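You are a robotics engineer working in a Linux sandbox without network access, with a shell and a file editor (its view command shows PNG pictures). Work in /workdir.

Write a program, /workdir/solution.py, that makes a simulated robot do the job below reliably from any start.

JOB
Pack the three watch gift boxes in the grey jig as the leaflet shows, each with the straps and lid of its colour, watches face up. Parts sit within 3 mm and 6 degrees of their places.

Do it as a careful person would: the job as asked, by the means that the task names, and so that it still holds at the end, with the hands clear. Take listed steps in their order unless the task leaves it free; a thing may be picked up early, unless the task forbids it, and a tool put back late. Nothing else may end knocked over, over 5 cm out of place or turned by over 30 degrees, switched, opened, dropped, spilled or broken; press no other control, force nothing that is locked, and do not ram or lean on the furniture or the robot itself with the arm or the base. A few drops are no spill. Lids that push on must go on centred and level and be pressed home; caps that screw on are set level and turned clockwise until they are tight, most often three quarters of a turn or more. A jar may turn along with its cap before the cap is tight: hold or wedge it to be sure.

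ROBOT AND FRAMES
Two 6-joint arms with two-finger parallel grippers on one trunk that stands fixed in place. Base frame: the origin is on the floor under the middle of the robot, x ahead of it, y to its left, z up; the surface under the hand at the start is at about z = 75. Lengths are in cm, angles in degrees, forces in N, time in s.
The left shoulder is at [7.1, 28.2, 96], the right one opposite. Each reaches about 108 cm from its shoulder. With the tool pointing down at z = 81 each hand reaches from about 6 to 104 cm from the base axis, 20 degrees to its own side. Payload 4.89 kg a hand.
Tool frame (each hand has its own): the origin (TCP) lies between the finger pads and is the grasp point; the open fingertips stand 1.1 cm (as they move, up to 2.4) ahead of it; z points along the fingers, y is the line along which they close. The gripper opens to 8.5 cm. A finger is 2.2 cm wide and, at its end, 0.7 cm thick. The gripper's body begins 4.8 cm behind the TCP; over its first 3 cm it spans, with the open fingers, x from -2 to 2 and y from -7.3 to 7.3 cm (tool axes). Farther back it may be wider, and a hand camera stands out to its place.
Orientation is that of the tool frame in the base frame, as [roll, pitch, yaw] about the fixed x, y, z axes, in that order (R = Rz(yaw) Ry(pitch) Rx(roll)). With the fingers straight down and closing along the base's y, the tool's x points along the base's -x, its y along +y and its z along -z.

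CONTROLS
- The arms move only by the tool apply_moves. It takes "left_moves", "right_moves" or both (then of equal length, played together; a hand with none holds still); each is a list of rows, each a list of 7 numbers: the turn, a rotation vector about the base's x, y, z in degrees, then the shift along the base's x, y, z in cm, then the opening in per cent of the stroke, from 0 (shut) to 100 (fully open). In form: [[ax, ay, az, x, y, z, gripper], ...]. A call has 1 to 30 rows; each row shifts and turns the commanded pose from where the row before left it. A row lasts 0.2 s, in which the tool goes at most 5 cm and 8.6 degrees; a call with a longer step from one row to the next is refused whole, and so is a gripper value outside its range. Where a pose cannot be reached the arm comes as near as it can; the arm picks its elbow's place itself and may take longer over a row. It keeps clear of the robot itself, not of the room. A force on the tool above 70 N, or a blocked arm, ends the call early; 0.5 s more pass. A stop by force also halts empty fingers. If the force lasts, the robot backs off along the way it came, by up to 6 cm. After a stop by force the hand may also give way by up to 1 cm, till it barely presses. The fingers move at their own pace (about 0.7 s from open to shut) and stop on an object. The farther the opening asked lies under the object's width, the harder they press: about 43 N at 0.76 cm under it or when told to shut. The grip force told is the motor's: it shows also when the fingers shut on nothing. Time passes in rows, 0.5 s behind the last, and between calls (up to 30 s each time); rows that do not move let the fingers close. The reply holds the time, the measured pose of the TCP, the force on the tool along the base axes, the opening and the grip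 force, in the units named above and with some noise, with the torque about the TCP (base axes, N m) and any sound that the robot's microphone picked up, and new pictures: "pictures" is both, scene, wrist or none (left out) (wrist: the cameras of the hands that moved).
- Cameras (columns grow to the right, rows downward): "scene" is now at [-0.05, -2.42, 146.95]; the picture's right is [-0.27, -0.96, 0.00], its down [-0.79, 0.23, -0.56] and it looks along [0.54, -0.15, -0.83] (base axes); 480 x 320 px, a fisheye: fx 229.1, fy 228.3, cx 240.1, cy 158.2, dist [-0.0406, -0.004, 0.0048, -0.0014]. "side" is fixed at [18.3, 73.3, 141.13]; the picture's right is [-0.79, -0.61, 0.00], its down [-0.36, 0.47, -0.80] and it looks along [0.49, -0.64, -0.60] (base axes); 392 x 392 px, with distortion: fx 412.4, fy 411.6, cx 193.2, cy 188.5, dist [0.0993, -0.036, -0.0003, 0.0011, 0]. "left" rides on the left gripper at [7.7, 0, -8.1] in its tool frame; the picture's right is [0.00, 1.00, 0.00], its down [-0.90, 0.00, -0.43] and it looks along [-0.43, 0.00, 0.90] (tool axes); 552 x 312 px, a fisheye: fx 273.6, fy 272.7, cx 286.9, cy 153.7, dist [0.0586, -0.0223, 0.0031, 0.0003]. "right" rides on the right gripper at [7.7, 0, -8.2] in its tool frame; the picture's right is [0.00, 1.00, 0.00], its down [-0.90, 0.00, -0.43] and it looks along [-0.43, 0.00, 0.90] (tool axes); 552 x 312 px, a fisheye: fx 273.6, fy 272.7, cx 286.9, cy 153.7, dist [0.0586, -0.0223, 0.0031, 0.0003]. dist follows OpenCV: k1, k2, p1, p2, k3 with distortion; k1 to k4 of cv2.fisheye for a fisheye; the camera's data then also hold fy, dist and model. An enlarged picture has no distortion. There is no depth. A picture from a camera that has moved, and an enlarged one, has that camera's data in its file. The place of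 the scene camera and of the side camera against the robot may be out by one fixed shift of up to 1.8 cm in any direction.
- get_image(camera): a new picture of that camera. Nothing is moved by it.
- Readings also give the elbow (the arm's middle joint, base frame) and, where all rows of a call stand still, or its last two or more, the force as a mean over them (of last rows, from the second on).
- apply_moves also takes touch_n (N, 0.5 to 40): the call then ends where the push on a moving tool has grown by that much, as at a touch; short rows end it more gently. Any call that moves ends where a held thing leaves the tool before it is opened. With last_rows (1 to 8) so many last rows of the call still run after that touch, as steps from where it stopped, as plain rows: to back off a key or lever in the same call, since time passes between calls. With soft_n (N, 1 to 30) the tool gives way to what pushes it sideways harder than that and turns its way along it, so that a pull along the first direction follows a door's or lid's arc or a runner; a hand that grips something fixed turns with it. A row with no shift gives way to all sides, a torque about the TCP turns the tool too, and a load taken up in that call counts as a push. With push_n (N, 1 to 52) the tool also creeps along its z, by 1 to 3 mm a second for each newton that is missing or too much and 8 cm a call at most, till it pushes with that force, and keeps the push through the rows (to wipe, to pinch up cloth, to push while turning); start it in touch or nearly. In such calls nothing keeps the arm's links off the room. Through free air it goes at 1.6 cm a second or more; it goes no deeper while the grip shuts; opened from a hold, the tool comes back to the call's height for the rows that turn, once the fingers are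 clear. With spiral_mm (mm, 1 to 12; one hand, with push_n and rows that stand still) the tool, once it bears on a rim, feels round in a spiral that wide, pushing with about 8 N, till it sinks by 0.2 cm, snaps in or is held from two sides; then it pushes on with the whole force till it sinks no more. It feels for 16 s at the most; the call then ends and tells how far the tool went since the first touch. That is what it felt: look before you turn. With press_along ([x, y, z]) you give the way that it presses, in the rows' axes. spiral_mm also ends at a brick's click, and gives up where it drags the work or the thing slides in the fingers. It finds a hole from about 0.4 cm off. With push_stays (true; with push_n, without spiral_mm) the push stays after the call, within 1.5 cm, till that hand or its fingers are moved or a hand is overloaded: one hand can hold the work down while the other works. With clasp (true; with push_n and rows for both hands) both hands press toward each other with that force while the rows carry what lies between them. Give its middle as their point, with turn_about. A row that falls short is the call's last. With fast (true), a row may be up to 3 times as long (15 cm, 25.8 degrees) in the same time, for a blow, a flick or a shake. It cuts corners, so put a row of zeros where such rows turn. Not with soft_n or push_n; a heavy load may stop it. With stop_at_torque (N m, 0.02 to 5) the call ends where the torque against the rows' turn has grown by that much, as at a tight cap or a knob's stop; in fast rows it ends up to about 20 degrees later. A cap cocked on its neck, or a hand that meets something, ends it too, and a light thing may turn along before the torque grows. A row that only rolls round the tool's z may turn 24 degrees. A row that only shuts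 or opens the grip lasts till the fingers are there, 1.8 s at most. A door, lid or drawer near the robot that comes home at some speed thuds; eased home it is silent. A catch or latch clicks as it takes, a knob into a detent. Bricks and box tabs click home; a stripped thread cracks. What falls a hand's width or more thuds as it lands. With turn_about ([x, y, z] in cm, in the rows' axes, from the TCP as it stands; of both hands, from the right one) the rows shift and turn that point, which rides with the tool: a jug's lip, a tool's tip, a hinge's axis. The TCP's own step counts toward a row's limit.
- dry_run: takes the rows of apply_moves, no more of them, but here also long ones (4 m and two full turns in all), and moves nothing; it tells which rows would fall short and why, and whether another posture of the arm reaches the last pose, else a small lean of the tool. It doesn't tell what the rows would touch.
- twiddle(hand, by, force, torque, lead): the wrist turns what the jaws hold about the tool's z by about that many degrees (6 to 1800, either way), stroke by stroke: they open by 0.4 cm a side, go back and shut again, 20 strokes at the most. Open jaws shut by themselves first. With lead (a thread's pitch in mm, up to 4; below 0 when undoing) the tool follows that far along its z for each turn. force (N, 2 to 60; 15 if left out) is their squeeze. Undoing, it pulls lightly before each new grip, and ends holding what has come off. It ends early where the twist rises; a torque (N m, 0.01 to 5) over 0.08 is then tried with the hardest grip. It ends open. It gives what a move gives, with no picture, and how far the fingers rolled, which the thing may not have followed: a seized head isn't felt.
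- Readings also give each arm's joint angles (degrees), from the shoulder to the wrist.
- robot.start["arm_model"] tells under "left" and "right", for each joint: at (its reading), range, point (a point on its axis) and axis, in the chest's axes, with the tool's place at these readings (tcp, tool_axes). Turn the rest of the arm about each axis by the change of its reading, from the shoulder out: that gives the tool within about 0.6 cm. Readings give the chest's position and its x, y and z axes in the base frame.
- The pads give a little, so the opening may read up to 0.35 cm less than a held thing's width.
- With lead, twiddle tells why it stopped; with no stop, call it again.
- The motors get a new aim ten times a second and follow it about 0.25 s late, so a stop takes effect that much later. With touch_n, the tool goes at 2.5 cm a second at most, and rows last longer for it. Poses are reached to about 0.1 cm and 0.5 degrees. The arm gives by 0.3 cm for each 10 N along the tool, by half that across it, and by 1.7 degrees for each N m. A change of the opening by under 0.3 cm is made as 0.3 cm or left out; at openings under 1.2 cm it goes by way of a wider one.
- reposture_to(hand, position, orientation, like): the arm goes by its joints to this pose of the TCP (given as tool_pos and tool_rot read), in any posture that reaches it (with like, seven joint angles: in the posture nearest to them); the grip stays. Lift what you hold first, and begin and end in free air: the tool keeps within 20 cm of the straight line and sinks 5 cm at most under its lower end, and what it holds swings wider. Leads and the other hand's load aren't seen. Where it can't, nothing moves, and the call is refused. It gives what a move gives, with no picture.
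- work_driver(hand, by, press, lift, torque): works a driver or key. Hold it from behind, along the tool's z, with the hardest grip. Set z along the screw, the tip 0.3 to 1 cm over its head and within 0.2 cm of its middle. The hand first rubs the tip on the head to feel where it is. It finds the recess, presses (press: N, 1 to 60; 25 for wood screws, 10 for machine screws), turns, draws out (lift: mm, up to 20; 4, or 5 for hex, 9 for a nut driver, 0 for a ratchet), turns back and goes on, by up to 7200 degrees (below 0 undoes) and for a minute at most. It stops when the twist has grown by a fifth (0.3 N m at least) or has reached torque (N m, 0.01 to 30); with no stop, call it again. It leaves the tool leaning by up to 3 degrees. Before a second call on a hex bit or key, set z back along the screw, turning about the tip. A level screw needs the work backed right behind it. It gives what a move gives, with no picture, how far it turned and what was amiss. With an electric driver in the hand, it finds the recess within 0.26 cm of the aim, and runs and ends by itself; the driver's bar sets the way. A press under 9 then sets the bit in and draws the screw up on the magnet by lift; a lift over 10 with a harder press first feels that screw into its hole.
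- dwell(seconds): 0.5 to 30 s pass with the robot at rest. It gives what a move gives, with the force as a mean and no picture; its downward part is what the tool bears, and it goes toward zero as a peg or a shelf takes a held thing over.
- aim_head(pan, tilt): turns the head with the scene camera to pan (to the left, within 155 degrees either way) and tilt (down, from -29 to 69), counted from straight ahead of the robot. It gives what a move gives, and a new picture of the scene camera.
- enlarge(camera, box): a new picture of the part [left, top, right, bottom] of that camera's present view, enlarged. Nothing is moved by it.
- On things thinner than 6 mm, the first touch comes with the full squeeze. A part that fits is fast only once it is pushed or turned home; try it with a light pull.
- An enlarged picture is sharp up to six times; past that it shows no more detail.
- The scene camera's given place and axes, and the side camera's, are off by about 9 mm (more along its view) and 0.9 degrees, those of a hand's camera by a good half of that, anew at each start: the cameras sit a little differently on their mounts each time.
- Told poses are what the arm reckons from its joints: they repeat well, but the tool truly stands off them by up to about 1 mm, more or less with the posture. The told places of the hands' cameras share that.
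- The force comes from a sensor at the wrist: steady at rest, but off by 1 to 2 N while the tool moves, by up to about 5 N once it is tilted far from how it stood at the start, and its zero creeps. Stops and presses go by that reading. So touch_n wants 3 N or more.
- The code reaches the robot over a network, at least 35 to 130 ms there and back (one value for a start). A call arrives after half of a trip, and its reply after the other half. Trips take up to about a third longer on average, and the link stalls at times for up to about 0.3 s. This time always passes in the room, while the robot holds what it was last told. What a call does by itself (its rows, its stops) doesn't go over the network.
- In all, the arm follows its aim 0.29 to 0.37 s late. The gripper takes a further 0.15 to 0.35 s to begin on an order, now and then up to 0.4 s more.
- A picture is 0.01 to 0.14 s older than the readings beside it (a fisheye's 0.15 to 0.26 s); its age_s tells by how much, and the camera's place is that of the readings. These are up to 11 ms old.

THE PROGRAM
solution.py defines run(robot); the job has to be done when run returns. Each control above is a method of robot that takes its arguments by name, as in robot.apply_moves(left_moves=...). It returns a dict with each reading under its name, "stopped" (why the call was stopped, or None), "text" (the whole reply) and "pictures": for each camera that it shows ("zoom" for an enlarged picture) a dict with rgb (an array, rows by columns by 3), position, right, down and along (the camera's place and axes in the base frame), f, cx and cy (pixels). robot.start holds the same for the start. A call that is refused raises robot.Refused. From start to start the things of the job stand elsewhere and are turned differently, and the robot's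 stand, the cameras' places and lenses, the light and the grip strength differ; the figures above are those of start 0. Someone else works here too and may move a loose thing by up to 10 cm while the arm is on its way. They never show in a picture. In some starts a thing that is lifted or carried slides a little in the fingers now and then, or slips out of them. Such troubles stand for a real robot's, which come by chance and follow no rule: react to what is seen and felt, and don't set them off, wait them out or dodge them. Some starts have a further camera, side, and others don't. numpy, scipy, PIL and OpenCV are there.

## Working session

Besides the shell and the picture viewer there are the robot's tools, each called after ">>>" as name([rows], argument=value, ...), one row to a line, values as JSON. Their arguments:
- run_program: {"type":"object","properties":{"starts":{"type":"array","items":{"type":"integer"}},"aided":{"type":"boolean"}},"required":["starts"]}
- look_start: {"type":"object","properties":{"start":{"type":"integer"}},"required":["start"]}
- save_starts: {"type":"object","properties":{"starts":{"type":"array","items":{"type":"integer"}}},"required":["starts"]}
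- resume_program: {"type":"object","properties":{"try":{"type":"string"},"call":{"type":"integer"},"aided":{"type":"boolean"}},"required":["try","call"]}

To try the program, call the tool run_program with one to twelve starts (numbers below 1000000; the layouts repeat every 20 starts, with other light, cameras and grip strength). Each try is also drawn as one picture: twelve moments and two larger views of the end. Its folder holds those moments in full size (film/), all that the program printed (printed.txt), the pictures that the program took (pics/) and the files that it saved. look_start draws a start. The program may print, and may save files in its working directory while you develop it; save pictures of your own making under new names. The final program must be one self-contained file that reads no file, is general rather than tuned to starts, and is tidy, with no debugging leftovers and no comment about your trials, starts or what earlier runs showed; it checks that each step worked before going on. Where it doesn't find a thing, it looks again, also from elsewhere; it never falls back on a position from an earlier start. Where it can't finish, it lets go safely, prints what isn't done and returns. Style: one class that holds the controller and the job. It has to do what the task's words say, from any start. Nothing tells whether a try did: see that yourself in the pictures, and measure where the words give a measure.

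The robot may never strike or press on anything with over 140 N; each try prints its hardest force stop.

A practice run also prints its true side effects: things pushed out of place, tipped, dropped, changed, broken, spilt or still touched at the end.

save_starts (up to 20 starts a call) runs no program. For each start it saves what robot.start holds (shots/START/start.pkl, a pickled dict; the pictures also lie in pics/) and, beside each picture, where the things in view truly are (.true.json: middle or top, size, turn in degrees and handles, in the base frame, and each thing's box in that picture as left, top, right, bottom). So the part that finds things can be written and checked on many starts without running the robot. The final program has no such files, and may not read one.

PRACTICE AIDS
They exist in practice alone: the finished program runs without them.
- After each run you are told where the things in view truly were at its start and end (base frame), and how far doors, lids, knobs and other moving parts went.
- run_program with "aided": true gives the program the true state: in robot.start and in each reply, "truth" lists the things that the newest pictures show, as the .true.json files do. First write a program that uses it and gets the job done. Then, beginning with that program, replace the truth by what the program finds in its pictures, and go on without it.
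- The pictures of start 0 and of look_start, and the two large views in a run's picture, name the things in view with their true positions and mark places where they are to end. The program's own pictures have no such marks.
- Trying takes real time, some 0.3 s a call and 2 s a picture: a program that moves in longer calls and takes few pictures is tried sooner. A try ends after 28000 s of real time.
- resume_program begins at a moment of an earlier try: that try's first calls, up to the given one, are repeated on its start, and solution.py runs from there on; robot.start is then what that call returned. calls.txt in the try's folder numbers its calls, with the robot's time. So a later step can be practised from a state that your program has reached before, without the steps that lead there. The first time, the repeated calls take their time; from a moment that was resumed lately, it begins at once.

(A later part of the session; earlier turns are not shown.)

```bash
cd /workdir && cat part_find.py
```

```text
# ---------------------------------------------------------------- finding things

def top_view(views, materials, z, middle, half_size, cell):
    """The materials on a level square as seen from above, and a last layer that tells which cells show."""
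    steps = np.arange(-half_size, half_size + cell / 2, cell)
    points = corners(middle[0] + steps, middle[1] + steps, (z,)).reshape(len(steps), len(steps), 3)
    total, weight = np.zeros(points.shape[:2] + (len(materials),), np.float32), np.zeros(points.shape[:2], np.float32)
    for view in views:
        sight = view.camera[:3, 3] - points
        steep = shows(view, points) * (sight[..., 2] / np.linalg.norm(sight, axis=2)) ** 12
        pixels = project(view, points)
        total += np.stack([sample(view.colours[m], pixels) for m in materials], -1) * steep[..., None]
        weight += steep
    layers = np.dstack([total / np.maximum(weight, 1e-9)[..., None], weight > 0]).astype(np.float32)
    return SimpleNamespace(layers=layers, points=points, cell=cell)


def rectangles(top, inner, border, yaws):
    """For each yaw: the layers' means inside a rectangle at each cell and in a border round it."""
    size = len(top.layers)
    inner = np.array([2 * int(side / top.cell / 2) + 1 for side in inner[::-1]])
    outer = inner + 2 * int(border / top.cell)
    for yaw in yaws:
        turn = cv2.getRotationMatrix2D(((size - 1) / 2,) * 2, -yaw, 1.0)
        turned = cv2.warpAffine(top.layers, turn, (size, size))
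        inside, both = (cv2.boxFilter(turned, -1, tuple(k), normalize=False, borderType=cv2.BORDER_CONSTANT)
                        for k in (inner, outer))
        means = inside / inner.prod(), (both - inside) / (outer.prod() - inner.prod())
        yield yaw, *(cv2.warpAffine(m, turn, (size, size), flags=cv2.WARP_INVERSE_MAP | cv2.INTER_LINEAR) for m in means)


def peaks(scores_by_yaw, points, span, least):
    """The peaks in layers of scores, given for each yaw, as (layer, x, y, yaw), best first."""
    best = turns = None
    for yaw, scores in scores_by_yaw:
        if best is None:
            best, turns = scores, np.full(scores.shape, float(yaw))
        turns[scores > best] = yaw
        best = np.maximum(best, scores)
    cells = np.argwhere((best == maximum_filter(best, (span, span, 1))) & (best > least))
    return [(k, *points[i, j, :2], turns[i, j, k]) for i, j, k in sorted(cells, key=lambda cell: -best[tuple(cell)])]


def best_rectangles(top, inner, border, yaws, rate, least):
    """The peaks of rate(inside, border), which gives some layers of scores."""
    scores = ((yaw, rate(inside, around)) for yaw, inside, around in rectangles(top, inner, border, yaws))
    return peaks(scores, top.points, int(min(inner) / top.cell), least)


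def best_outlines(view, shape, floor, middle, radius, yaws, least):
    """The peaks of how well the picture's edges run along those on the top of a shape that lies at this height."""
    cell = 0.2 if shape.length > 5 else 0.13
    steps = np.arange(-radius - shape.length / 2, radius + shape.length / 2, cell)
    points = corners(middle[0] + steps, middle[1] + steps, (floor + shape.height,)).reshape(len(steps), len(steps), 3)
    blur = 0.5 * cell * pixels_per_cm(view, points[len(steps) // 2])
    image = sample(cv2.GaussianBlur(np.sqrt(view.rgb + 20), (0, 0), blur), project(view, points))
    along_x, along_y = np.gradient(cv2.GaussianBlur(image, (0, 0), 1.0), axis=(0, 1))
    field = ((along_x + 1j * along_y) ** 2).sum(2) * shows(view, points)
    field /= np.abs(field) + 0.05
    used = (shape.above[:, 2] == 1) & (shape.below[:, 2] == -1) | (shape.points[:, 2] == shape.rim)
    half = int(np.hypot(shape.length, shape.width) / 2 / cell) + 1

    def scores(yaw):
        kernel = np.zeros((2 * half + 1,) * 2, np.complex64)
        cells = np.rint(carry(pose(yaw=yaw), shape.points[used])[:, :2] / cell).astype(int) + half
        np.add.at(kernel, tuple(cells.T), -(carry(pose(yaw=yaw), shape.tangents[used]) @ (1, 1j, 0)) ** 2 / used.sum())
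        return sum(cv2.filter2D(part(field).copy(), -1, part(kernel).copy()) for part in (np.real, np.imag))[..., None]

    return peaks(((yaw, scores(yaw)) for yaw in yaws), points, int(0.7 * shape.width / cell), least)


def find_fixtures(views):
    """The rough poses of the jig and of the leaflet behind it, or None."""
    top = top_view(views, ['green'], TABLE_Z + 0.3, (68, 0), 60, 0.4)

    def apart(inside, around):
        green_inside, green_around = (m[..., :1] / np.maximum(m[..., 1:], 0.1) for m in (inside, around))
        return (green_around - 2 * green_inside) * (inside[..., 1:] > 0.6)

    for _, x, y, yaw in best_rectangles(top, (15.4, 28.9), 2.0, range(-30, 31, 2), apart, 0.4)[:1]:
        jig = pose(x, y, TABLE_Z, yaw) @ pose(PLATE_SHIFT)
        for _, x, y, yaw in best_rectangles(top, (5.0, 42.0), 1.6, range(-30, 31, 2), apart, 0.2):
            if 9 < x - jig[0, 3] < 32 and abs(y - jig[1, 3]) < 25:
                return jig, pose(x, y, TABLE_Z, yaw) @ pose(-2.5)
    return None


def leaflet_block(leaflet):
    points = np.vstack([corners((0, 1.35 * LEAFLET_LEAN), (-LEAFLET_HALF_WIDTH, LEAFLET_HALF_WIDTH), (0,)),
                        corners((LEAFLET_LEAN,), (-LEAFLET_HALF_WIDTH, LEAFLET_HALF_WIDTH), (LEAFLET_HEIGHT,))])
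    return carry(leaflet, points)


def ways_round(kind):
    """The turns that leave a part's outline much as it is, but not its face."""
    return {'straps': (0, 180), 'inlay': (0, 180), 'watch': (0, 180, 90, 270)}.get(kind, (0,))


def examine(view, kinds, colour, guess):
    """Which of these kinds of part lies flat about here, and exactly how.  None if none of them fits."""
    parts = []
    for kind in kinds:
        shape = SHAPES[kind]
        ranges = (1.2, 1.2, 0, 9, 0, 0) if shape.length > 5 else (0.6, 0.6, 0, 15 * (kind == 'watch'), 0, 0)
        spread = (0.3, 0.3, 0.15, 5 * (kind != 'charger'), 0, 0)
        for turn in ways_round(kind):
            if has_colour(view, kind, colour, guess @ pose(yaw=turn), 0.7):
                parts.append(judge(view, kind, colour, *locate(shape, [view], guess @ pose(yaw=turn), spread, ranges)))
        if any(part and part.score > 1.4 for part in parts):
            break
    return max(filter(None, parts), key=lambda part: part.score, default=None)


def has_colour(view, kind, colour, where, leniency=1.0):
    """Whether the top at this pose shows the materials that such a part has.  Black may shine, so it counts as grey."""
    def amount(material):
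        return share(view, SHAPES[kind], where, material) / leniency

    if kind == 'straps':
        return amount('neutral') > 0.85 if colour == 'black' else amount(colour) > 0.25 and amount('neutral') > 0.1
    if kind == 'watch':
        return amount('neutral') + amount('blue') > 0.8
    if kind == 'charger':
        return amount('white') > 0.7
    return amount({None: 'brown', 'black': 'neutral'}.get(colour, colour)) > 0.7


def judge(view, kind, colour, where, support):
    """The part with a score, if the picture bears out its colour, edges and pattern at this pose."""
    shape = SHAPES[kind]
    if support < (0.45 if kind == 'bottom' else 0.25) or shows(view, carry(where, shape.face[::5, ::5])).mean() < 0.85:
        return None
    if kind == 'bottom':
        logo = pattern_match(view, SHAPES['lid'], where @ pose(z=shape.height - SHAPES['lid'].height))
        match = 0.7 - max(logo, 0) - 0.5 * share(view, shape, where, 'white')
    else:
        match = pattern_match(view, shape, where)
    if kind == 'watch':
        match = min(match, pattern_match(view, WATCH_CYAN, where, (-1, 0.5, 0.5))) + 0.1
    if kind == 'charger':
        match = max(match, support)
    if match < 0.5 or not has_colour(view, kind, colour, where):
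        return None
    return SimpleNamespace(kind=kind, colour=colour, pose=where, score=support + match, support=support, match=match,
                           flat=True)


def find_parts(view, middle, radius, floor):
    """The parts that show whole in this picture, within radius of a point and lying flat at this height."""
    top = top_view([view], ('neutral', 'pink', 'blue', 'brown'), floor + 1.5, middle, radius + 7, 0.25)

    def long_part(inside, around):
        contrast = inside - around - (1 - around[..., 4:])
        pale = np.maximum(contrast[..., :1], 0) * np.float32([0, 1, 1, 0])
        return (contrast[..., :4] + pale) * (inside[..., :4] > 0.3)

    guesses = [(('inlay',) if k == 3 else ('lid', 'straps', 'bottom'), None if k == 3 else COLOURS[k], x, y, yaw)
               for k, x, y, yaw in best_rectangles(top, (11.8, 5.2), 1.0, range(0, 180, 6), long_part, 0.4)]
    for kind, yaws in (('charger', (0,)), ('watch', range(0, 180, 12))):
        guesses += [((kind,), None, x, y, yaw)
                    for _, x, y, yaw in best_outlines(view, SHAPES[kind], floor, middle, radius, yaws, 0.3)[:12]]
    parts = []
    for kinds, colour, x, y, yaw in guesses:
        if np.hypot(x - middle[0], y - middle[1]) < radius and not any(covers(part, (x, y)) for part in parts):
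            parts += filter(None, [examine(view, kinds, colour, pose(x, y, floor, yaw))])
    return parts


def find_stray(views, kind, colour, middle, radius, floor):
    return []


def distance_to(part, points):
    """How far points lie outside a part's outline, seen from above."""
    shape = SHAPES[part.kind]
    local = (np.asarray(points)[..., :2] - part.pose[:2, 3]) @ part.pose[:2, :2]
    return outline_distance(local[..., 0], local[..., 1], shape.length / 2, shape.width / 2, shape.radius)


def covers(part, point):
    return distance_to(part, point) < 0
```

```bash
cd /workdir && sed -n 1,420p part_ctrl.py
```

```text
# ---------------------------------------------------------------- the arms

ARM_BASE_X, ARM_BASE_Y, SHOULDER_Z = 6.0, 42.0, 96.0
ARM_LENGTH, WRIST_HEIGHT, WRIST_BACK, WRIST_ASIDE = 81.4, 24.2, 10.0, 13.4
SIDE = {'left': 1, 'right': -1}


def wrap(angle):
    return (angle + 180) % 360 - 180


def arm_heading(hand, where):
    """The yaw of the plane in which the arm bends when its hand is at this pose."""
    x, y = carry(where, (0, 0, WRIST_HEIGHT))[:2] - (ARM_BASE_X, SIDE[hand] * ARM_BASE_Y)
    return np.degrees(np.arctan2(y, x) + SIDE[hand] * np.arcsin(min(WRIST_ASIDE / np.hypot(x, y), 1)))


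def stretch(hand, where):
    """The share of the arm's length that this pose takes."""
    plane = pose(ARM_BASE_X, SIDE[hand] * ARM_BASE_Y, SHOULDER_Z, arm_heading(hand, where))
    local = np.linalg.inv(plane) @ where
    wrist, up = carry(local, (0, 0, WRIST_HEIGHT))[[0, 2]], local[[0, 2], 2]
    return np.linalg.norm(wrist + WRIST_BACK * np.array([-up[1], up[0]]) / np.linalg.norm(up)) / ARM_LENGTH


def unwound(hand, where):
    """The pose's coordinates, with the yaw that the wrist can turn to without winding up."""
    values, heading = coordinates(where), arm_heading(hand, where)
    values[3] = heading + wrap(values[3] - heading)
    return values


def reachable(hand, where):
    return stretch(hand, where) < 0.988 and abs(unwound(hand, where)[3] - arm_heading(hand, where)) < 171


def raised(where, height):
    return pose(z=height) @ where


def whole(values, step):
    return np.rint(values / step) * step


def finger_points(gap):
    """Points on the outside of the fingers and their links, in the hand's frame."""
    inner, tip = gap / 2, -tip_reach(gap)
    rings = ((1.1, 0.0, 0.75, 0.0), (1.1, 0.0, 1.2, 1.8), (1.6, 0.3, 2.4, 3.6), (2.2, 0.0, 3.3, 5.6))
    points = np.vstack([corners(np.linspace(-half, half, 3), (inner + near, inner + far), (tip + up,))
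                        for half, near, far, up in rings])
    return np.vstack([points, points * (1, -1, 1)])


def hand_points(gap):
    """Points on the outside of the fingers, the gripper, its camera and the wrist, in the hand's frame."""
    parts = [finger_points(gap), corners((-2.2, 2.2), np.linspace(-4, 4, 5), (4.5,)),
             corners(np.linspace(-10.5, -4.5, 5), (-2.6, 0, 2.6), (5.5, 11))]
    angles = np.radians(np.arange(0, 360, 20))
    parts += [np.c_[radius * np.cos(angles), radius * np.sin(angles), np.full(len(angles), z)]
              for radius, z in ((4.2, 7.5), (5.0, 14), (6.0, 19), (6.0, 26))]
    return np.vstack(parts)


def clearance(points, things):
    """How far points stay off all these things, given as (shape, pose); below zero if one lies inside."""
    least = np.inf
    for shape, where in things:
        x, y, z = ((points - where[:3, 3]) @ where[:3, :3]).T
        aside = outline_distance(x - shape.middle, y, shape.length / 2, shape.width / 2, shape.radius)
        least = min(least, np.maximum(aside, z - shape.height).min())
    return least


# ---------------------------------------------------------------- the job

# seat: the height of the packed part over the jig's plate.  rim: that of what lies under the fingertips then.
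# depth: how far the fingertips reach down the part's side.  fall: how far it may drop into its seat.
# on: the part that takes it.  along: its place there.  turns: the ways in which it may lie.
STEPS = {kind: SimpleNamespace(**dict(zip(('seat', 'rim', 'depth', 'fall', 'on', 'along', 'turns', 'coloured'), values)))
         for kind, values in {
    'bottom': (0.0, 0.55, 1.15, 0.3, None, 0.0, (0, 180), True),
    'straps': (0.15, 1.9, 0.5, 1.6, 'bottom', 0.0, (0,), True),
    'inlay': (1.15, 1.9, 1.05, 0.45, 'bottom', 0.0, (0,), False),
    'watch': (2.75, 3.15, 0.7, 0.25, 'inlay', POCKETS['watch'][0], (0,), False),
    'charger': (2.75, 3.15, 0.55, 0.25, 'inlay', POCKETS['charger'][0], range(0, 360, 15), False),
    'lid': (1.9, 1.9, 1.5, 0.4, 'inlay', 0.0, (0, 180), True)}.items()}
SHIFT_STEP, TURN_STEP = 0.1, 0.5
SQUEEZE = 0.35
PAD_GIVE = 0.1
TOUCH = 4.0
HOVER = 7.0
ATTEMPTS = 12
PROBES = ((0, 0), (0, 0), (0.08, 0), (-0.08, 0), (0, 0.08), (0, -0.08))


class Packer:
    """Drives the two arms and packs the boxes."""

    def __init__(self, robot):
        np.set_printoptions(suppress=True, linewidth=200)  #DBG
        self.robot = robot
        self.reading = robot.start
        self.opening = {hand: STROKE for hand in HANDS}
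        self.lens = {hand: robot.start['pictures'][hand] for hand in HANDS}
        self.mount = {hand: np.linalg.inv(self.where(hand)) @ self.camera_of(self.lens[hand]) for hand in HANDS}
        self.correction = {hand: np.eye(4) for hand in HANDS}
        self.jig = {}
        self.leaflet = None
        self.floor = TABLE_Z
        self.active = None
        self.held = None
        self.loose = []
        self.nests = []
        self.free_places = []
        self.refusals = []

    # ------------------------------------------------------------ moving

    def where(self, hand):
        matrix = pose(*self.reading[hand + '_tool_pos'], *self.reading[hand + '_tool_rot'][::-1])
        matrix[:3, :3] = matrix[:3, :3] @ TOOL_TO_HAND
        return matrix

    def move(self, hand, goals, speed=4.5, rest=0, **options):
        """Goes straight from goal to goal, at about speed cm a row.  False if the arm didn't get there."""
        here = self.where(hand)
        track = [unwound(hand, here)]
        for goal in goals:
            start, change = track[-1], unwound(hand, goal) - track[-1]
            count = int(np.ceil(max(np.linalg.norm(change[:3]) / speed, np.abs(change[3:]).sum() / 7.6, 0.5)))
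            paces = np.array([0.4] + [1.0] * count + [0.4] if count > 1 and speed > 1 else [1.0] * count)
            track += [start + change * part for part in np.cumsum(paces) / paces.sum()]
        rows = []
        for values in track[1:] + track[-1:] * rest:
            goal = pose(*values)
            turn = whole(Rotation.from_matrix(goal[:3, :3] @ here[:3, :3].T).as_rotvec(degrees=True), TURN_STEP)
            shift = whole(goal[:3, 3] - here[:3, 3], SHIFT_STEP)
            here[:3, :3] = Rotation.from_rotvec(turn, degrees=True).as_matrix() @ here[:3, :3]
            here[:3, 3] += shift
            rows.append(np.round([*turn, *shift, 100 * self.opening[hand] / STROKE], 3).tolist())
        for first in range(0, len(rows), 30):
            self.reading = self.robot.apply_moves(**{hand + '_moves': rows[first:first + 30]}, **options)
            if self.reading['stopped']:
                if 'as much as was asked' not in self.reading['stopped']: print('   STOP', self.reading['stopped'], self.reading[hand + '_tool_pos'], self.reading[hand + '_finger_gap'], self.reading[hand + '_grip_force'], self.reading['t'])  #DBG
                return False
        if np.linalg.norm(self.where(hand)[:3, 3] - here[:3, 3]) > 0.6: print('   SHORT', hand, here[:3, 3], self.reading[hand + '_tool_pos'])  #DBG
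        return np.linalg.norm(self.where(hand)[:3, 3] - here[:3, 3]) < 0.6

    def settle(self, hand, goal):
        """Takes out what is left of the way to a pose that has just been moved to."""
        if np.abs(self.where(hand)[:2, 3] - goal[:2, 3]).max() < 0.6 * SHIFT_STEP:
            return True
        return self.move(hand, [goal], rest=1)

    def holding(self, hand):
        return self.reading[hand + '_grip_force'] > 1.5

    def set_opening(self, hand, gap):
        self.opening[hand] = min(gap, STROKE)
        row = [0, 0, 0, 0, 0, 0, 100 * self.opening[hand] / STROKE]
        self.reading = self.robot.apply_moves(**{hand + '_moves': [row] * 3})

    def leaflet_gap(self, where, gap, load=()):
        """How far the hand at this pose, and the points of its load, stay off the leaflet."""
        if self.leaflet is None:
            return np.inf
        points = np.vstack([hand_points(gap), np.reshape(load, (-1, 3))])
        x, y, z = carry(np.linalg.inv(self.leaflet) @ where, points).T
        front = (z * LEAFLET_LEAN - x * LEAFLET_HEIGHT) / np.hypot(LEAFLET_LEAN, LEAFLET_HEIGHT)
        return np.max([front, np.abs(y) - LEAFLET_HALF_WIDTH, z - LEAFLET_HEIGHT], 0).min()

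    def load_points(self):
        return carry(self.held.grip, SHAPES[self.held.kind].points[::4]) if self.held else np.zeros((0, 3))

    def packed_things(self, hand, nests):
        """The parts in these nests and the jig under them, as (shape, pose), from the top down."""
        return [(SHAPES[kind], self.jig[hand] @ nest.packed[kind])
                for nest in nests for kind in reversed(nest.packed)] + [(JIG, self.jig[hand])]

    def things(self, hand, but=None):
        """All that is known to lie on the table, as (shape, pose)."""
        loose = [(SHAPES[part.kind], part.pose) for part in self.loose if part is not but]
        return loose + self.packed_things(hand, self.nests) if self.nests else []

    def travel_height(self, hand):
        """The lowest height of the TCP at which the hand and its load pass over all the parts."""
        top = max([self.floor + SHAPES['lid'].height] + [carry(where, shape.points)[:, 2].max()
                                                         for shape, where in self.things(hand)])
        return top + max([tip_reach(self.opening[hand]) + 0.5, *-self.load_points()[:, 2]]) + 1.6

    def travel(self, hand, goal):
        """Goes up, across and down to a pose, round the leaflet if that is in the way."""
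        self.take_turn(hand)
        start, end = unwound(hand, self.where(hand)), unwound(hand, goal)
        up, over = start.copy(), end.copy()
        up[2] = over[2] = max(start[2], end[2], self.travel_height(hand))
        gaps = [self.leaflet_gap(pose(*values), self.opening[hand], self.load_points())
                for values in np.linspace(up, over, 30)]
        stops = [up, over, end]
        if min(gaps) < min(gaps[0] - 0.2, gaps[-1] - 0.2, 2.5):
            safe = carry(self.leaflet, corners((-13,), (-30, 30), (0,)))[:, 0].min()
            stops[1:1] = [np.r_[min(values[0], safe), values[1:]] for values in (up, over)]
        stops = [b for a, b in zip([start] + stops, stops) if np.abs(b - a).max() > 0.05] or [end]
        return self.move(hand, [pose(*values) for values in stops], speed=3.5 if self.held else 4.7, rest=1)

    def take_turn(self, hand):
        """Gets the other arm out of the way before this one works."""
        if self.active not in (None, hand):
            self.park(self.active)
        self.active = hand

    def park(self, hand):
        self.active = hand
        self.travel(hand, pose(48, SIDE[hand] * 48, max(98, self.where(hand)[2, 3])))
        self.active = None

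    # ------------------------------------------------------------ looking

    @staticmethod
    def camera_of(picture):
        matrix = pose(*picture['position'])
        matrix[:3, :3] = Rotation.from_matrix(np.c_[picture['right'], picture['down'], picture['along']]).as_matrix()
        return matrix

    def look(self, hand, points=None):
        """An enlarged picture from the hand's camera: of the square that holds these points, or the largest."""
        lens = self.lens[hand]
        height, width = lens['rgb'].shape[:2]
        middle, half = np.array([lens['cx'], height / 2]), height / 2
        if points is not None:
            local = carry(np.linalg.inv(self.where(hand) @ self.mount[hand] @ self.correction[hand]), points)
            aside = np.linalg.norm(local[:, :2], axis=1, keepdims=True) + 1e-9
            angle = np.arctan2(aside, local[:, 2:])
            pixels = local[:, :2] / aside * angle * (1 + lens['dist'][0] * angle ** 2) * lens['f'] + (lens['cx'], lens['cy'])
            middle, half = (pixels.min(0) + pixels.max(0)) / 2, np.clip(np.ptp(pixels, axis=0).max() / 2 + 8, 50, half)
        middle = np.clip(middle, half, (width - half, height - half))
        picture = self.robot.enlarge(camera=hand, box=[int(v) for v in (*(middle - half), *(middle + half))])
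        self.dbg_truth = picture.get('truth')  #DBG
        picture = picture['pictures']['zoom']
        rgb, told = np.asarray(picture['rgb'], np.float32), self.camera_of(picture)
        view = SimpleNamespace(rgb=rgb, colours=colour_maps(rgb), told=told, f=picture['f'], name=hand,
                               centre=np.array([picture['cx'], picture['cy']]) - 0.5,
                               hand=told @ np.linalg.inv(self.mount[hand]), gap=self.reading[hand + '_finger_gap'])
        self.register(view)
        self.dbg_view(view)  #DBG
        return view

    def register(self, view):
        """Gives a picture its corrected camera and marks what the fingers and the leaflet hide."""
        view.camera = view.told @ self.correction[view.name]
        fingers = [carry(view.hand, block) for block in finger_blocks(view.gap)]
        calibrated = not np.allclose(self.correction[view.name], np.eye(4))
        hidden = cover(view, fingers, 0.12 if calibrated else 0.6)
        if self.leaflet is not None and calibrated:
            block = leaflet_block(self.leaflet)
            if (carry(np.linalg.inv(view.camera), block)[:, 2] > 2).all():
                hidden |= cover(view, [block])
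        hidden[:3] = hidden[-3:] = hidden[:, :3] = hidden[:, -3:] = True
        view.clear = (~hidden).astype(np.float32)

    def hand_for(self, point):
        if self.active and abs(point[1]) < 8 and stretch(self.active, pose(point[0], point[1], 86)) < 0.9:
            return self.active
        return 'left' if point[1] > 0 else 'right'

    def look_down_at(self, point, height, yaw=0.0):
        """A wide picture of the table round a point, from this height or, near the leaflet, from higher up."""
        hand = self.hand_for(point)
        goal = pose(point[0], point[1], height, yaw) @ pose(5.5 - 0.14 * (height + 9 - self.floor), pitch=12)
        while self.leaflet_gap(goal, STROKE) < 3 or stretch(hand, goal) > 0.975:
            goal = pose(x=-1) @ goal
        self.opening[hand] = STROKE
        self.travel(hand, goal)
        return self.look(hand)

    def note_parts(self, views, middle=None, radius=30):
        """Brings the list of loose parts up to date with pictures, and returns those that they show."""
        seen = [part for view in views
                for part in find_parts(view, carry(view.hand, (4, 0, 0)) if middle is None else middle, radius, self.floor)
                if self.on_table(part.pose[:3, 3])]
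        found = []
        for part in sorted(seen, key=lambda part: -part.score):
            rivals = [other for other in self.loose if covers(part, other.pose[:3, 3]) or covers(other, part.pose[:3, 3])]
            if not any(other.score > part.score < 1.3 or any(other is new for new in found) for other in rivals):
                self.forget(*rivals)
                self.loose.append(part)
                found.append(part)
        return found

    def forget(self, *parts):
        self.loose = [other for other in self.loose if not any(other is part for part in parts)]

    def on_table(self, point):
        """Whether a place is neither on the jig nor under the leaflet."""
        x, y, _ = carry(np.linalg.inv(self.jig[self.active or HANDS[0]]), point)
        behind, aside, _ = carry(np.linalg.inv(self.leaflet), point)
        return outline_distance(x + PLATE_SHIFT, y, JIG.length / 2, JIG.width / 2) > 0 and (
            behind < 0 or abs(aside) > LEAFLET_HALF_WIDTH)

    # ------------------------------------------------------------ getting to know the table

    def survey(self):
        """Finds the jig and the leaflet, calibrates both cameras on the jig and lists the loose parts."""
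        for hand in HANDS:
            self.move(hand, [raised(self.where(hand), max(106 - self.where(hand)[2, 3], 0.1))])
        self.park('right')
        views, fixtures = [], None
        for shift in (0, 10):
            for side in (1, -1):
                for x, y in ((42, 48), (62, 48), (82, 48), (82, 17), (62, 17), (42, 17)):
                    views.append(self.look_down_at((x + shift, side * (y - shift / 2)), 106))
            fixtures = find_fixtures(views)
            if fixtures:
                break
        if not fixtures:
            raise RuntimeError('the jig and the leaflet were not found')
        jig, self.leaflet = fixtures
        print('fixtures', coordinates(jig).round(1), coordinates(self.leaflet).round(1))  #DBG
        for hand in HANDS[::-1]:
            jig_views = self.calibrate(hand, jig)
        self.floor = np.mean([self.jig[hand][2, 3] for hand in HANDS])
        self.read_tags(jig_views)
        rough, self.leaflet = self.leaflet, None
        for view in views:
            self.register(view)
        self.leaflet = locate(LEAFLET, views + jig_views, raised(rough, self.floor - rough[2, 3]),
                              (1, 1, 0, 3, 0, 0), (3, 3, 0, 4, 0, 0))[0]
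        for view in views + jig_views[:1]:
            self.register(view)
        self.note_parts(views + jig_views[:1])
        print('leaflet', coordinates(self.leaflet).round(1), len(self.loose), ' '.join('%s%s(%.0f,%.0f)' % (p.kind[:3], (p.colour or '')[:3], *p.pose[:2, 3]) for p in self.loose))  #DBG

    def calibrate(self, hand, jig):
        """Finds the camera's true place on the hand and the jig's exact pose, as this arm reckons it."""
        above = jig @ pose(-2, 0, 20)
        self.opening[hand] = STROKE
        views = []
        for goal in (above, above @ pose(yaw=85), above @ pose(yaw=-85),
                     jig @ pose(0, -NEST_PITCH, 10), jig @ pose(0, NEST_PITCH, 10)):
            self.travel(hand, goal)
            views.append(self.look(hand))
        jig = raised(jig, self.feel_plate(hand, jig) - PLATE_HEIGHT - jig[2, 3])

        plate = corners((-8, 7), (-14, 14), (PLATE_HEIGHT,))
        apparent = []
        for view in views[:3]:
            guess = search_edges(JIG, [view], jig, np.array([3.5, 3.5, 3, 4, 0, 0]))
            guess = locate(JIG, [view], guess, (1, 1, 1, 2, 1, 1), (1, 1, 1, 1.5, 0, 0))[0]
            apparent.append(carry(np.linalg.inv(view.camera) @ guess, plate))

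        def split(values):
            return pose(*values[:6]), jig @ pose(values[6], values[7], 0, values[8])

        def misses(values):
            correction, where = split(values)
            return np.concatenate([(carry(view.told @ correction, points) - carry(where, plate)).ravel()
                                   for view, points in zip(views, apparent)] + [0.05 * values[:6]])

        def scene(values):
            correction, where = split(values)
            return [(SimpleNamespace(**{**vars(view), 'camera': view.told @ correction}), where) for view in views]

        values = least_squares(misses, np.zeros(9), loss='soft_l1', f_scale=0.2).x
        values, support = fit_edges(JIG, scene, values, np.ones(9), (0.3, 0.15, 0.08, 0.05, 0.04))
        print('calibration', hand, values.round(2), round(support, 2), coordinates(split(values)[1]).round(2))  #DBG
        if support < 0.3:
            raise RuntimeError('the %s camera could not be calibrated on the jig' % hand)
        self.correction[hand], self.jig[hand] = split(values)
        for view in views:
            self.register(view)
        return views

    def feel_plate(self, hand, jig):
        """The height of the jig's plate, by a light touch."""
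        self.opening[hand] = 3.0
        touch = jig @ pose(z=PLATE_HEIGHT + tip_reach(3.0))
        self.travel(hand, raised(touch, 4))
        self.move(hand, [raised(touch, 0.6)], speed=0.3, touch_n=TOUCH)
        if self.move(hand, [raised(touch, -2)], speed=0.1, touch_n=TOUCH):
            raise RuntimeError('the jig was not where it seemed to be')
        height = self.where(hand)[2, 3] - tip_reach(self.reading[hand + '_finger_gap']) + PAD_GIVE
        self.move(hand, [raised(touch, 5)])
        return height

    def read_tags(self, views):
        """Gives each nest the colour of its tag."""
        places = (NEST_PITCH, 0.0, -NEST_PITCH)
        tags = np.stack([corners(TAG_X + np.linspace(-0.3, 0.3, 4), y + np.linspace(-2, 2, 9), (PLATE_HEIGHT,))
                         for y in places])
        amounts = sum(np.stack([sample(view.colours[colour], project(view, carry(self.jig[view.name], tags))).mean(1)
                                for colour in COLOURS], 1) for view in views)
        order = max(permutations(range(3)), key=lambda order: amounts[range(3), order].sum())
        self.nests = [SimpleNamespace(colour=COLOURS[k], place=pose(0, y, PLATE_HEIGHT), packed={})
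                      for k, y in zip(order, places)]

    def find(self, kind, colour):
        """A loose part of this kind; looks over the table again if none is known."""
        def known():
            return [part for part in self.loose if part.kind == kind and part.colour == colour]

        if not known():
            middle = self.jig[HANDS[0]][:2, 3]
            places = [middle + (x, y) for x in (-20, -3, 14, 28) for y in (-50, -30, -10, 10, 30, 50)]
            places = [point for point in places if point[0] < self.leaflet[0, 3]
                      or abs(point[1] - self.leaflet[1, 3]) > LEAFLET_HALF_WIDTH]
            for yaw in (0, 35):
                left = list(places)
                while left and not known():
                    here = self.where(self.active or HANDS[0])[:2, 3]
                    point = left.pop(int(np.argmin([np.linalg.norm(point - here) for point in left])))
                    self.note_parts([self.look_down_at(point, 96, -yaw * np.sign(point[1]))])
        return max(known(), key=lambda part: part.score, default=None)

    # ------------------------------------------------------------ picking

    def plan_grasp(self, hand, part, view=None):
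        """The best way to take a part so that it can also be packed; with a picture, what that shows round it counts."""
        shape, step = SHAPES[part.kind], STEPS[part.kind]
```

```bash
cd /workdir && sed -n 420,800p part_ctrl.py
```

```text
        shape, step = SHAPES[part.kind], STEPS[part.kind]
        room = self.finger_room(view, part) if view else lambda where, gap: 1.0
        near = [(other, where) for other, where in self.things(hand, but=part)
                if np.linalg.norm(where[:2, 3] - part.pose[:2, 3]) < 14 + other.width / 2]
        refused = [where for other, where in self.refusals if other == hand]
        habit = len(refused) + 0.1 * max(-SIDE[hand] * part.pose[1, 3], 0) - 0.8 * (hand == self.active)
        options = []
        for turn in range(0, 360, 15 if part.kind == 'charger' else 180):
            for shift in (0, -1, 1, -2, 2, -3, 3) if shape.length > 5 else (0,):
                for lean in (0, -6, 6, -12, 12, -18, 18, -24, 24):
                    lift = PAD_HALF_WIDTH * abs(np.sin(np.radians(lean)))
                    local = pose(shift, 0, shape.height - step.depth + lift, turn, lean) @ pose(z=tip_reach(shape.width))
                    where = part.pose @ local
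                    poses = where, where @ pose(z=HOVER), raised(where, HOVER)
                    if not all(reachable(hand, p) for p in poses):
                        continue
                    packing = min(abs(wrap(turn + way)) for way in step.turns)
                    tight = max(stretch(hand, p) for p in poses) - 0.965
                    cost = (habit + abs(coordinates(where)[3]) / 90 + packing / 70 + 0.8 * abs(shift) + 0.3 * abs(lean)
                            + 150 * max(tight, 0) + sum(10 for p in refused if np.abs(p - where).max() < 0.5))
                    for margin in (0.55, 0.3):
                        gap = shape.width + 2 * margin
                        leaflet = self.leaflet_gap(where, gap)
                        space = min(room(where, gap), clearance(carry(where, hand_points(gap)), near) + 0.1)
                        if leaflet > 0.3:
                            options.append(SimpleNamespace(
                                hand=hand, pose=where, gap=gap, key=(turn, shift, lean),
                                cost=cost + 4 * (0.55 - margin) + 15 * max(0.45 - space, 0) + 10 * max(1.5 - leaflet, 0) ** 2))
                    if tight < 0 and leaflet > 1.5:
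                        break
        return min(options, key=lambda option: option.cost, default=None)

    def finger_room(self, view, part):
        """A function that tells how much bare table the picture shows round the fingertips of a grasp."""
        own = cover(view, [carry(part.pose, SHAPES[part.kind].points)], 0.15)
        free = np.maximum(view.colours['green'], own | (view.clear < 1)).astype(np.float32)
        top = top_view([SimpleNamespace(**{**vars(view), 'colours': {'free': free}})], ['free'], self.floor,
                       part.pose[:2, 3], 9, 0.1)
        blocked = cv2.blur((1 - top.layers[..., 0]) * top.layers[..., 1], (3, 3)) > 0.6
        distance = distance_transform_edt(~blocked) - distance_transform_edt(blocked) if blocked.any() else None

        def room(where, gap):
            if distance is None:
                return 1.0
            ys = gap / 2 + np.array([0, 0.4, PAD_THICKNESS + 0.2])
            tips = carry(where, corners(np.linspace(-1, 1, 5) * PAD_HALF_WIDTH, np.r_[ys, -ys], (-tip_reach(gap),)))
            cells = np.clip(np.rint((tips[:, :2] - top.points[0, 0, :2]) / top.cell).astype(int), 0, len(blocked) - 1)
            return max(distance[cells[:, 0], cells[:, 1]].min() * top.cell, -0.5)

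        return room

    def look_at_part(self, hand, part):
        """Looks at a loose part from where the hand is.  Returns the picture and the part as it lies now, if it does."""
        shape = SHAPES[part.kind]
        view = self.look(hand, carry(part.pose, corners(np.array([-1, 1]) * (shape.length / 2 + 2),
                                                        np.array([-1, 1]) * (shape.width / 2 + 3), (0, shape.height))))
        if not part.flat:
            where, support = locate(shape, [view], part.pose, (0.2, 0.2, 0.1, 2, 1, 1), (0.6, 0.6, 0, 4, 0, 0))
            part.pose = where
            return view, part if support > 0.6 * part.support else None
        self.forget(part)
        found = [other for other in self.note_parts([view], part.pose[:2, 3], 10)
                 if (other.kind, other.colour) == (part.kind, part.colour)]
        return view, min(found, key=lambda other: np.linalg.norm(other.pose[:2, 3] - part.pose[:2, 3]), default=None)

    def pick(self, part):
        """Takes hold of a part.  False if it was gone or could not be held."""
        shape = SHAPES[part.kind]
        grasp = min(filter(None, [self.plan_grasp(hand, part) for hand in HANDS]), key=lambda g: g.cost, default=None)
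        for _ in range(5):
            if grasp is None:
                break
            hand, place = grasp.hand, part.pose[:2, 3]
            self.opening[hand] = shape.width + 2.0
            self.travel(hand, grasp.pose @ pose(z=HOVER))
            view, seen = self.look_at_part(hand, part)
            if seen is None:
                print('   part not there')  #DBG
                self.forget(part)
                self.search_round(part.kind, part.colour, place, thorough=not part.flat)
                return False
            part = seen
            if part.flat:
                part.pose = locate(shape, [view], raised(part.pose, self.floor - part.pose[2, 3]),
                                   (0.2, 0.2, 0, 1, 0, 0), (0.3, 0.3, 0, 0, 0, 0))[0]
            grasp = self.plan_grasp(hand, part, view)
            if grasp is None:
                break
            print('   seen', hand, coordinates(part.pose).round(2)[:4 if part.flat else 6], round(part.support, 2), round(part.match, 2), 'grasp', grasp.key, round(grasp.gap, 1), round(grasp.cost, 1))  #DBG
            change = offset(view.hand, grasp.pose @ pose(z=HOVER))
            if np.linalg.norm(change[:3]) < 3.5 and np.abs(change[3:]).max() < 25 and self.close_in(grasp, part):
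                return True
        part.score -= 0.5
        return False

    def close_in(self, grasp, part):
        """Comes down round a part, makes sure that it still lies there and closes the fingers on it."""
        hand, shape = grasp.hand, SHAPES[part.kind]
        turning = part.kind != 'charger'
        self.opening[hand] = grasp.gap
        lowest = self.floor + SHAPES['lid'].height + tip_reach(grasp.gap) + 0.6
        self.move(hand, [grasp.pose @ pose(z=max(lowest - grasp.pose[2, 3], STEPS[part.kind].depth + 0.8))], rest=2)
        where, support = self.measure(hand, part, (0.2, 0.2, 0, 2 * turning, 0, 0))
        change = offset(part.pose, where)
        if support < 0.5 * part.support or np.abs(change[:2]).max() > 0.2 or abs(change[3]) > 4:
            print('   moved', change.round(2)[:4], round(support, 2))  #DBG
            return False
        self.move(hand, [grasp.pose], speed=0.4, touch_n=TOUCH + 1)
        if np.linalg.norm(offset(grasp.pose, self.where(hand))[:3]) < 0.25:
            self.set_opening(hand, shape.width - SQUEEZE)
            where, support = self.measure(hand, part, (0.2, 0.2, 0, 3 * turning, 0, 0))
            grip = np.linalg.inv(self.where(hand)) @ where
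            if not turning:
                grip = grip @ pose(yaw=-np.degrees(np.arctan2(grip[1, 0] - grip[0, 1], grip[0, 0] + grip[1, 1])))
            print('   grip', self.reading[hand + '_finger_gap'], self.reading[hand + '_grip_force'], coordinates(grip).round(2), round(support, 2), self.reading[hand + '_ft_force'])  #DBG
            if self.holding(hand) and abs(self.reading[hand + '_finger_gap'] - shape.width) < 0.3 and support > 0.25:
                self.held = SimpleNamespace(kind=part.kind, colour=part.colour, grip=grip)
                self.free_places += [part.pose] * part.flat
                self.refusals = []
                self.forget(part)
                return True
            self.set_opening(hand, grasp.gap + 0.5)
        print('   refused', offset(grasp.pose, self.where(hand)).round(2))  #DBG
        self.refusals.append((hand, grasp.pose))
        self.move(hand, [grasp.pose @ pose(z=3)], speed=0.9)
        return False

    def measure(self, hand, part, spread):
        """Refines the pose of a loose part from close by."""
        shape = SHAPES[part.kind]
        view = self.look(hand, carry(part.pose @ np.diag([1.1, 1.1, 1, 1]), solid(part.kind)))
        if part.flat:
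            view = without(view, [carry(where, other.points) for other, where in self.things(hand, but=part)
                                  if np.linalg.norm(where[:2, 3] - part.pose[:2, 3]) < 12 and other.height > 1.5])
        return locate(shape, [view], part.pose, spread, 2 * np.array(spread))

    def search_round(self, kind, colour, place, thorough):
        """Looks for a part that has got away near a place; if thorough, also for one that lies askew or on others."""
        known = [(shape, where) for shape, where in self.things(self.active) if shape is SHAPES[kind]]

        def newcomers(parts):
            return [part for part in parts if (part.kind, part.colour) == (kind, colour)
                    and all(np.linalg.norm(where[:3, 3] - part.pose[:3, 3]) > 0.8 for _, where in known)]

        views = [self.look_down_at(place, self.floor + 19)]
        found = newcomers(self.note_parts(views))
        if thorough and not found:
            views += [self.look_down_at(place + (0, side), self.floor + 15) for side in (-5, 5)]
            found = newcomers(self.note_parts(views[1:]))
            if not found:
                found = newcomers(find_stray(views, kind, colour, place, 12, self.floor))[:1]
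                self.loose += found
        print('   round', [(coordinates(p.pose).round(1).tolist(), round(p.score, 2)) for p in found])  #DBG
        return min(found, key=lambda part: np.linalg.norm(part.pose[:2, 3] - place), default=None)

    # ------------------------------------------------------------ packing

    def base_of(self, hand, nest, kind):
        """The pose of the part, or of the nest, that takes this kind of part."""
        on = STEPS[kind].on
        return self.jig[hand] @ (nest.packed[on] if on else nest.place)

    def seat_of(self, hand, nest, kind, base=None):
        """Where a part of this kind belongs."""
        x, y, _, yaw, _, _ = coordinates(self.base_of(hand, nest, kind) if base is None else base)
        return pose(x, y, self.jig[hand][2, 3] + PLATE_HEIGHT + STEPS[kind].seat, yaw) @ pose(STEPS[kind].along)

    def hand_pose_for(self, hand, seat):
        """The hand's pose that puts the held part in its seat, turned the handiest of the ways it may lie."""
        poses = [seat @ pose(yaw=turn) @ np.linalg.inv(self.held.grip) for turn in STEPS[self.held.kind].turns]
        return min(poses, key=lambda where: abs(coordinates(where)[3]) + 1000 * (not reachable(hand, where)))

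    def follow_slide(self, view):
        """Measures how the held part sits in the fingers now.  False if the picture doesn't tell."""
        shape, expected = SHAPES[self.held.kind], view.hand @ self.held.grip
        turning = self.held.kind != 'charger'
        where, support = locate(shape, [view], expected, (0.05, 0.05, 0, 0.5 * turning, 0, 0))
        slid, slid_support = max((locate(shape, [view], expected, (0.5, 0.1, 0.4, turning, 5, 0.5), ranges)
                                  for ranges in (None, (0.5, 0, 0.5, 0, 5, 0), (1.5, 0, 1.0, 0, 15, 0))),
                                 key=lambda fit: fit[1])
        print('   held', offset(expected, where).round(2)[[0, 1, 3]], round(support, 2), 'slid' if slid_support > support + 0.05 else 'or', offset(expected, slid).round(2), round(slid_support, 2), self.reading[view.name + '_grip_force'])  #DBG
        if slid_support > support + 0.05:
            where, support = slid, slid_support
        self.held.grip = np.linalg.inv(view.hand) @ where
        return support > 0.3

    def aim(self, hand, nest):
        """From just over the nest, measures the held part and what takes it.  Returns the seat, or None."""
        kind = self.held.kind
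        shape, on = SHAPES[kind], STEPS[kind].on
        seat = self.seat_of(hand, nest, kind)
        goal = self.hand_pose_for(hand, seat)
        ahead = carry(np.linalg.inv(goal), seat[:3, 3])[0]
        goal = pose(*goal[:3, 3], coordinates(goal)[3]) @ pose(np.clip(ahead + 3.2, 0, 5) if shape.length > 5 and on else 0)
        self.travel(hand, raised(goal, self.travel_height(hand) + 0.1 - goal[2, 3]))
        if not self.holding(hand):
            return None
        base = self.base_of(hand, nest, kind)
        wanted = [carry(self.where(hand) @ self.held.grip, solid(kind)), carry(base, solid(on or kind))]
        view = self.look(hand, np.vstack(wanted))
        if not self.follow_slide(view):
            return None
        if on:
            view = without(view, [carry(view.hand @ self.held.grip, shape.points)])
            layers = self.packed_things(hand, [nest])
            rough, support = locate(stack_shape(view, layers, base), [view], base, (0.2, 0.2, 0, 0.2, 0, 0),
                                    (0.5, 0.5, 0, 0, 0, 0))
            change = rough @ np.linalg.inv(base)
            over = [carry(change @ where, other.points) for other, where in layers if where[2, 3] > base[2, 3] + 0.01]
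            fine = locate(SHAPES[on], [without(view, over)], rough, (0.03, 0.03, 0, 0.2, 0, 0), None, SHAPES[on].height - 0.1)[0]
            print('   base', offset(base, rough).round(2)[[0, 1, 3]], round(support, 2), offset(base, fine).round(2)[[0, 1, 3]])  #DBG
            if support > 0.3:
                base = fine
        return self.seat_of(hand, nest, kind, base)

    def put_in(self, hand, nest):
        """Lowers the held part into its place, feeling round a little if it catches.  False if it didn't go in."""
        kind = self.held.kind
        step = STEPS[kind]
        plate = self.jig[hand][2, 3] + PLATE_HEIGHT
        entry = max([step.rim] + [where[2, 3] - PLATE_HEIGHT + SHAPES[other].height for other, where in nest.packed.items()
                                  if kind == 'lid']) - step.seat
        self.move(hand, [raised(self.where(hand), 1.0)], speed=0.5)
        for probe in PROBES:
            seat = self.aim(hand, nest) if self.holding(hand) else None
            if seat is None:
                return False
            goal = self.hand_pose_for(hand, seat @ pose(*probe))
            tips = carry(goal, finger_points(SHAPES[kind].width))[:, 2].min()
            short = max(plate + step.rim + 0.03 - tips, 0)
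            if short > step.fall or goal[2, 2] < np.cos(np.radians(30)):
                return False
            above = raised(goal, entry + 0.4)
            if not (self.move(hand, [raised(above, 0.6), above], speed=1.5) and self.settle(hand, above)):
                continue
            self.move(hand, [raised(goal, short or -0.2)], speed=0.2 if step.fall > 1 else 0.1, touch_n=TOUCH)
            print('   down', offset(goal, self.where(hand)).round(2), 'short', round(short, 2), bool(self.reading['stopped']), self.reading[hand + '_ft_force'], self.reading[hand + '_grip_force'])  #DBG
            if self.where(hand)[2, 3] - goal[2, 3] < max(short + 0.1, 0.17):
                return True
            self.move(hand, [above], speed=0.5)
        return False

    def put_back(self, hand):
        """Sets the held part down on a place of the table that has become free."""
        x, y, z, yaw, pitch, roll = coordinates(self.held.grip)
        grip, points = pose(x, y, z, yaw, np.clip(pitch, -15, 15), roll), SHAPES[self.held.kind].points
        here = self.where(hand)

        def cost(goal):
            room = clearance(carry(goal, np.vstack([carry(grip, points), finger_points(STROKE - 2)])), self.things(hand))
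            return (100 * max(1 - room, 0) + 100 * max(2 - self.leaflet_gap(goal, STROKE), 0)
                    + 1000 * (stretch(hand, raised(goal, HOVER)) > 0.97 or not reachable(hand, goal))
                    + np.linalg.norm(goal[:2, 3] - here[:2, 3]) + 0.1 * abs(offset(here, goal)[3]))

        goal = min((place @ pose(yaw=turn) @ np.linalg.inv(grip) for place in self.free_places for turn in (0, 180)), key=cost)
        print('   put back at', goal[:3, 3].round(1))  #DBG
        if self.travel(hand, raised(goal, 3)):
            self.move(hand, [raised(goal, -0.6)], speed=0.2, touch_n=TOUCH)

    def release(self, hand):
        """Lets go and lifts the hand.  Returns where the part was last."""
        place = (self.where(hand) @ self.held.grip)[:2, 3]
        self.set_opening(hand, SHAPES[self.held.kind].width + 0.9)
        self.held = None
        self.move(hand, [self.where(hand) @ pose(z=2.5)], speed=0.9)
        return place

    def inspect(self, hand, nest, kind):
        """Measures a part that lies in or about its seat, and notes it as packed if it sits right.  None if it isn't there."""
        shape, step = SHAPES[kind], STEPS[kind]
        seat = self.seat_of(hand, nest, kind)
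        self.opening[hand] = 7.0
        views = []
        for aside in (0,) if shape.length > 5 else (-3, 3):
            self.travel(hand, seat @ pose(0, aside, max(shape.height + HOVER, self.travel_height(hand) - seat[2, 3])))
            views.append(self.look(hand, carry(seat @ np.diag([1.25, 1.5, 1, 1]), solid(kind))))
        turning, lowest = kind != 'charger', np.clip(step.rim - step.seat, 0.1, shape.height - 0.1)
        where, support = locate(shape, views, seat, (0.3, 0.3, 0.3, 3 * turning, 4, 4), (0.7, 0.7, 0.5, 5 * turning, 0, 0), lowest)
        part = judge(views[0], kind, nest.colour if step.coloured else None, where, support)
        miss = offset(seat, where)
        print('   inspect', miss.round(2), round(support, 2), part and round(part.match, 2))  #DBG
        if part is None or support < 0.5:
            return None
        part.flat = False
        tilt = (1.5, 3) if shape.length > 5 else (4, 4)
        if np.hypot(*miss[:2]) < 0.23 and abs(miss[2]) < 0.22 and abs(miss[3]) < 4 and (np.abs(miss[4:]) < tilt).all():
            level = seat @ pose(miss[0], miss[1], 0, miss[3])
            where = locate(shape, views, level, (0.1, 0.1, 0, turning, 0, 0), (0.2, 0.2, 0, 0, 0, 0), lowest)[0]
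            if kind == 'straps':
                box, support = locate(SHAPES['bottom'], [without(views[0], [carry(where, shape.face[::10, ::10].reshape(-1, 3))])],
                                      self.base_of(hand, nest, kind), (0.1, 0.1, 0, 0.5, 0, 0), (0.25, 0.25, 0, 1, 0, 0), 1.8)
                print('   box', offset(self.base_of(hand, nest, kind), box).round(2)[[0, 1, 3]], round(support, 2))  #DBG
                if support > 0.4:
                    nest.packed['bottom'] = np.linalg.inv(self.jig[hand]) @ box
            if kind == 'bottom' or kind == 'lid':
                where = min((where, where @ pose(yaw=180)), key=lambda way: abs(offset(seat, way)[3]))
            nest.packed[kind] = np.linalg.inv(self.jig[hand]) @ where
        return part

    def slide_to_middle(self, hand, nest, part):
        """Draws a strap pack, which the fingers can't take hold of in its box, to the middle under the fingertips."""
        seat = self.seat_of(hand, nest, part.kind)
        self.opening[hand] = 1.5
        start = pose(*carry(part.pose, (0, 0, SHAPES[part.kind].height)), coordinates(seat)[3]) @ pose(z=tip_reach(1.5))
        self.travel(hand, raised(start, 1.5))
        if not self.move(hand, [raised(start, -0.6)], speed=0.1, touch_n=TOUCH):
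            self.move(hand, [pose(*seat[:2, 3] - part.pose[:2, 3]) @ self.where(hand)], speed=0.1, push_n=5)
        self.move(hand, [raised(start, 2.5)], speed=0.9)

    def trace(self, hand, nest, kind, colour, place):
        """Finds out what has become of a part that left the fingers at this place."""
        seat = self.seat_of(hand, nest, kind)
        part = self.inspect(hand, nest, kind) if np.linalg.norm(place - seat[:2, 3]) < 1.5 else None
        if part is None:
            part = self.search_round(kind, colour, place, thorough=True)
            if part and np.linalg.norm(part.pose[:3, 3] - seat[:3, 3]) < 0.7:
                self.forget(part)
                part = self.inspect(hand, nest, kind) or part
        for _ in range(3):
            if kind != 'straps' or kind in nest.packed or not part or np.abs(offset(seat, part.pose)[[0, 1, 3]] / (1.5, 1, 8)).max() > 1:
                break
            self.forget(part)
            self.slide_to_middle(hand, nest, part)
            part = self.inspect(hand, nest, kind)
        if part and kind not in nest.packed:
            self.forget(part)
            self.loose.append(part)
            part.score += 1

    def pack(self, nest, kind):
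        """Gets one part into its place.  False if that can't be done."""
        colour = nest.colour if STEPS[kind].coloured else None
        for _ in range(ATTEMPTS):
            print(kind, nest.colour, self.reading['t'])  #DBG
            part = self.find(kind, colour)
            if part is None:
                return False
            if not self.pick(part):
                continue
            hand = self.active
            if not self.put_in(hand, nest) and self.holding(hand):
                self.put_back(hand)
            self.trace(hand, nest, kind, colour, self.release(hand))
            if kind in nest.packed:
                return True
        return False

    def run(self):
        try:
            self.survey()
            for kind in STEPS:
                for nest in self.nests:
                    if not self.pack(nest, kind):
                        raise RuntimeError('the %s of the %s box could not be packed' % (kind, nest.colour))
            print('All three boxes are packed.')
        except (RuntimeError, self.robot.Refused) as trouble:
            print('Not done:', trouble)
        if self.active:
            self.park(self.active)

    def dbg_view(self, view):  #DBG
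        import pickle  #DBG
        self.dbg_n = getattr(self, 'dbg_n', 0) + 1  #DBG
        print('   [v%d]' % self.dbg_n, end='')  #DBG
        with open('views.pkl', 'ab') as f:  #DBG
            pickle.dump(dict(n=self.dbg_n, view={k: v for k, v in vars(view).items() if k not in ('rgb', 'colours', 'clear')}, held=self.held, jig=self.jig, leaflet=self.leaflet, nests=self.nests, correction=self.correction, loose=self.loose, t=self.reading['t'], truth=self.dbg_truth), f)  #DBG


def print(*a, **k):  #DBG
    import builtins  #DBG
    with open('log.txt', 'a') as f:  #DBG
        builtins.print(*a, **k, file=f)  #DBG
    if str(a[0]).startswith(('Not done', 'All three')): builtins.print(*a)  #DBG


def run(robot):
    Packer(robot).run()
```

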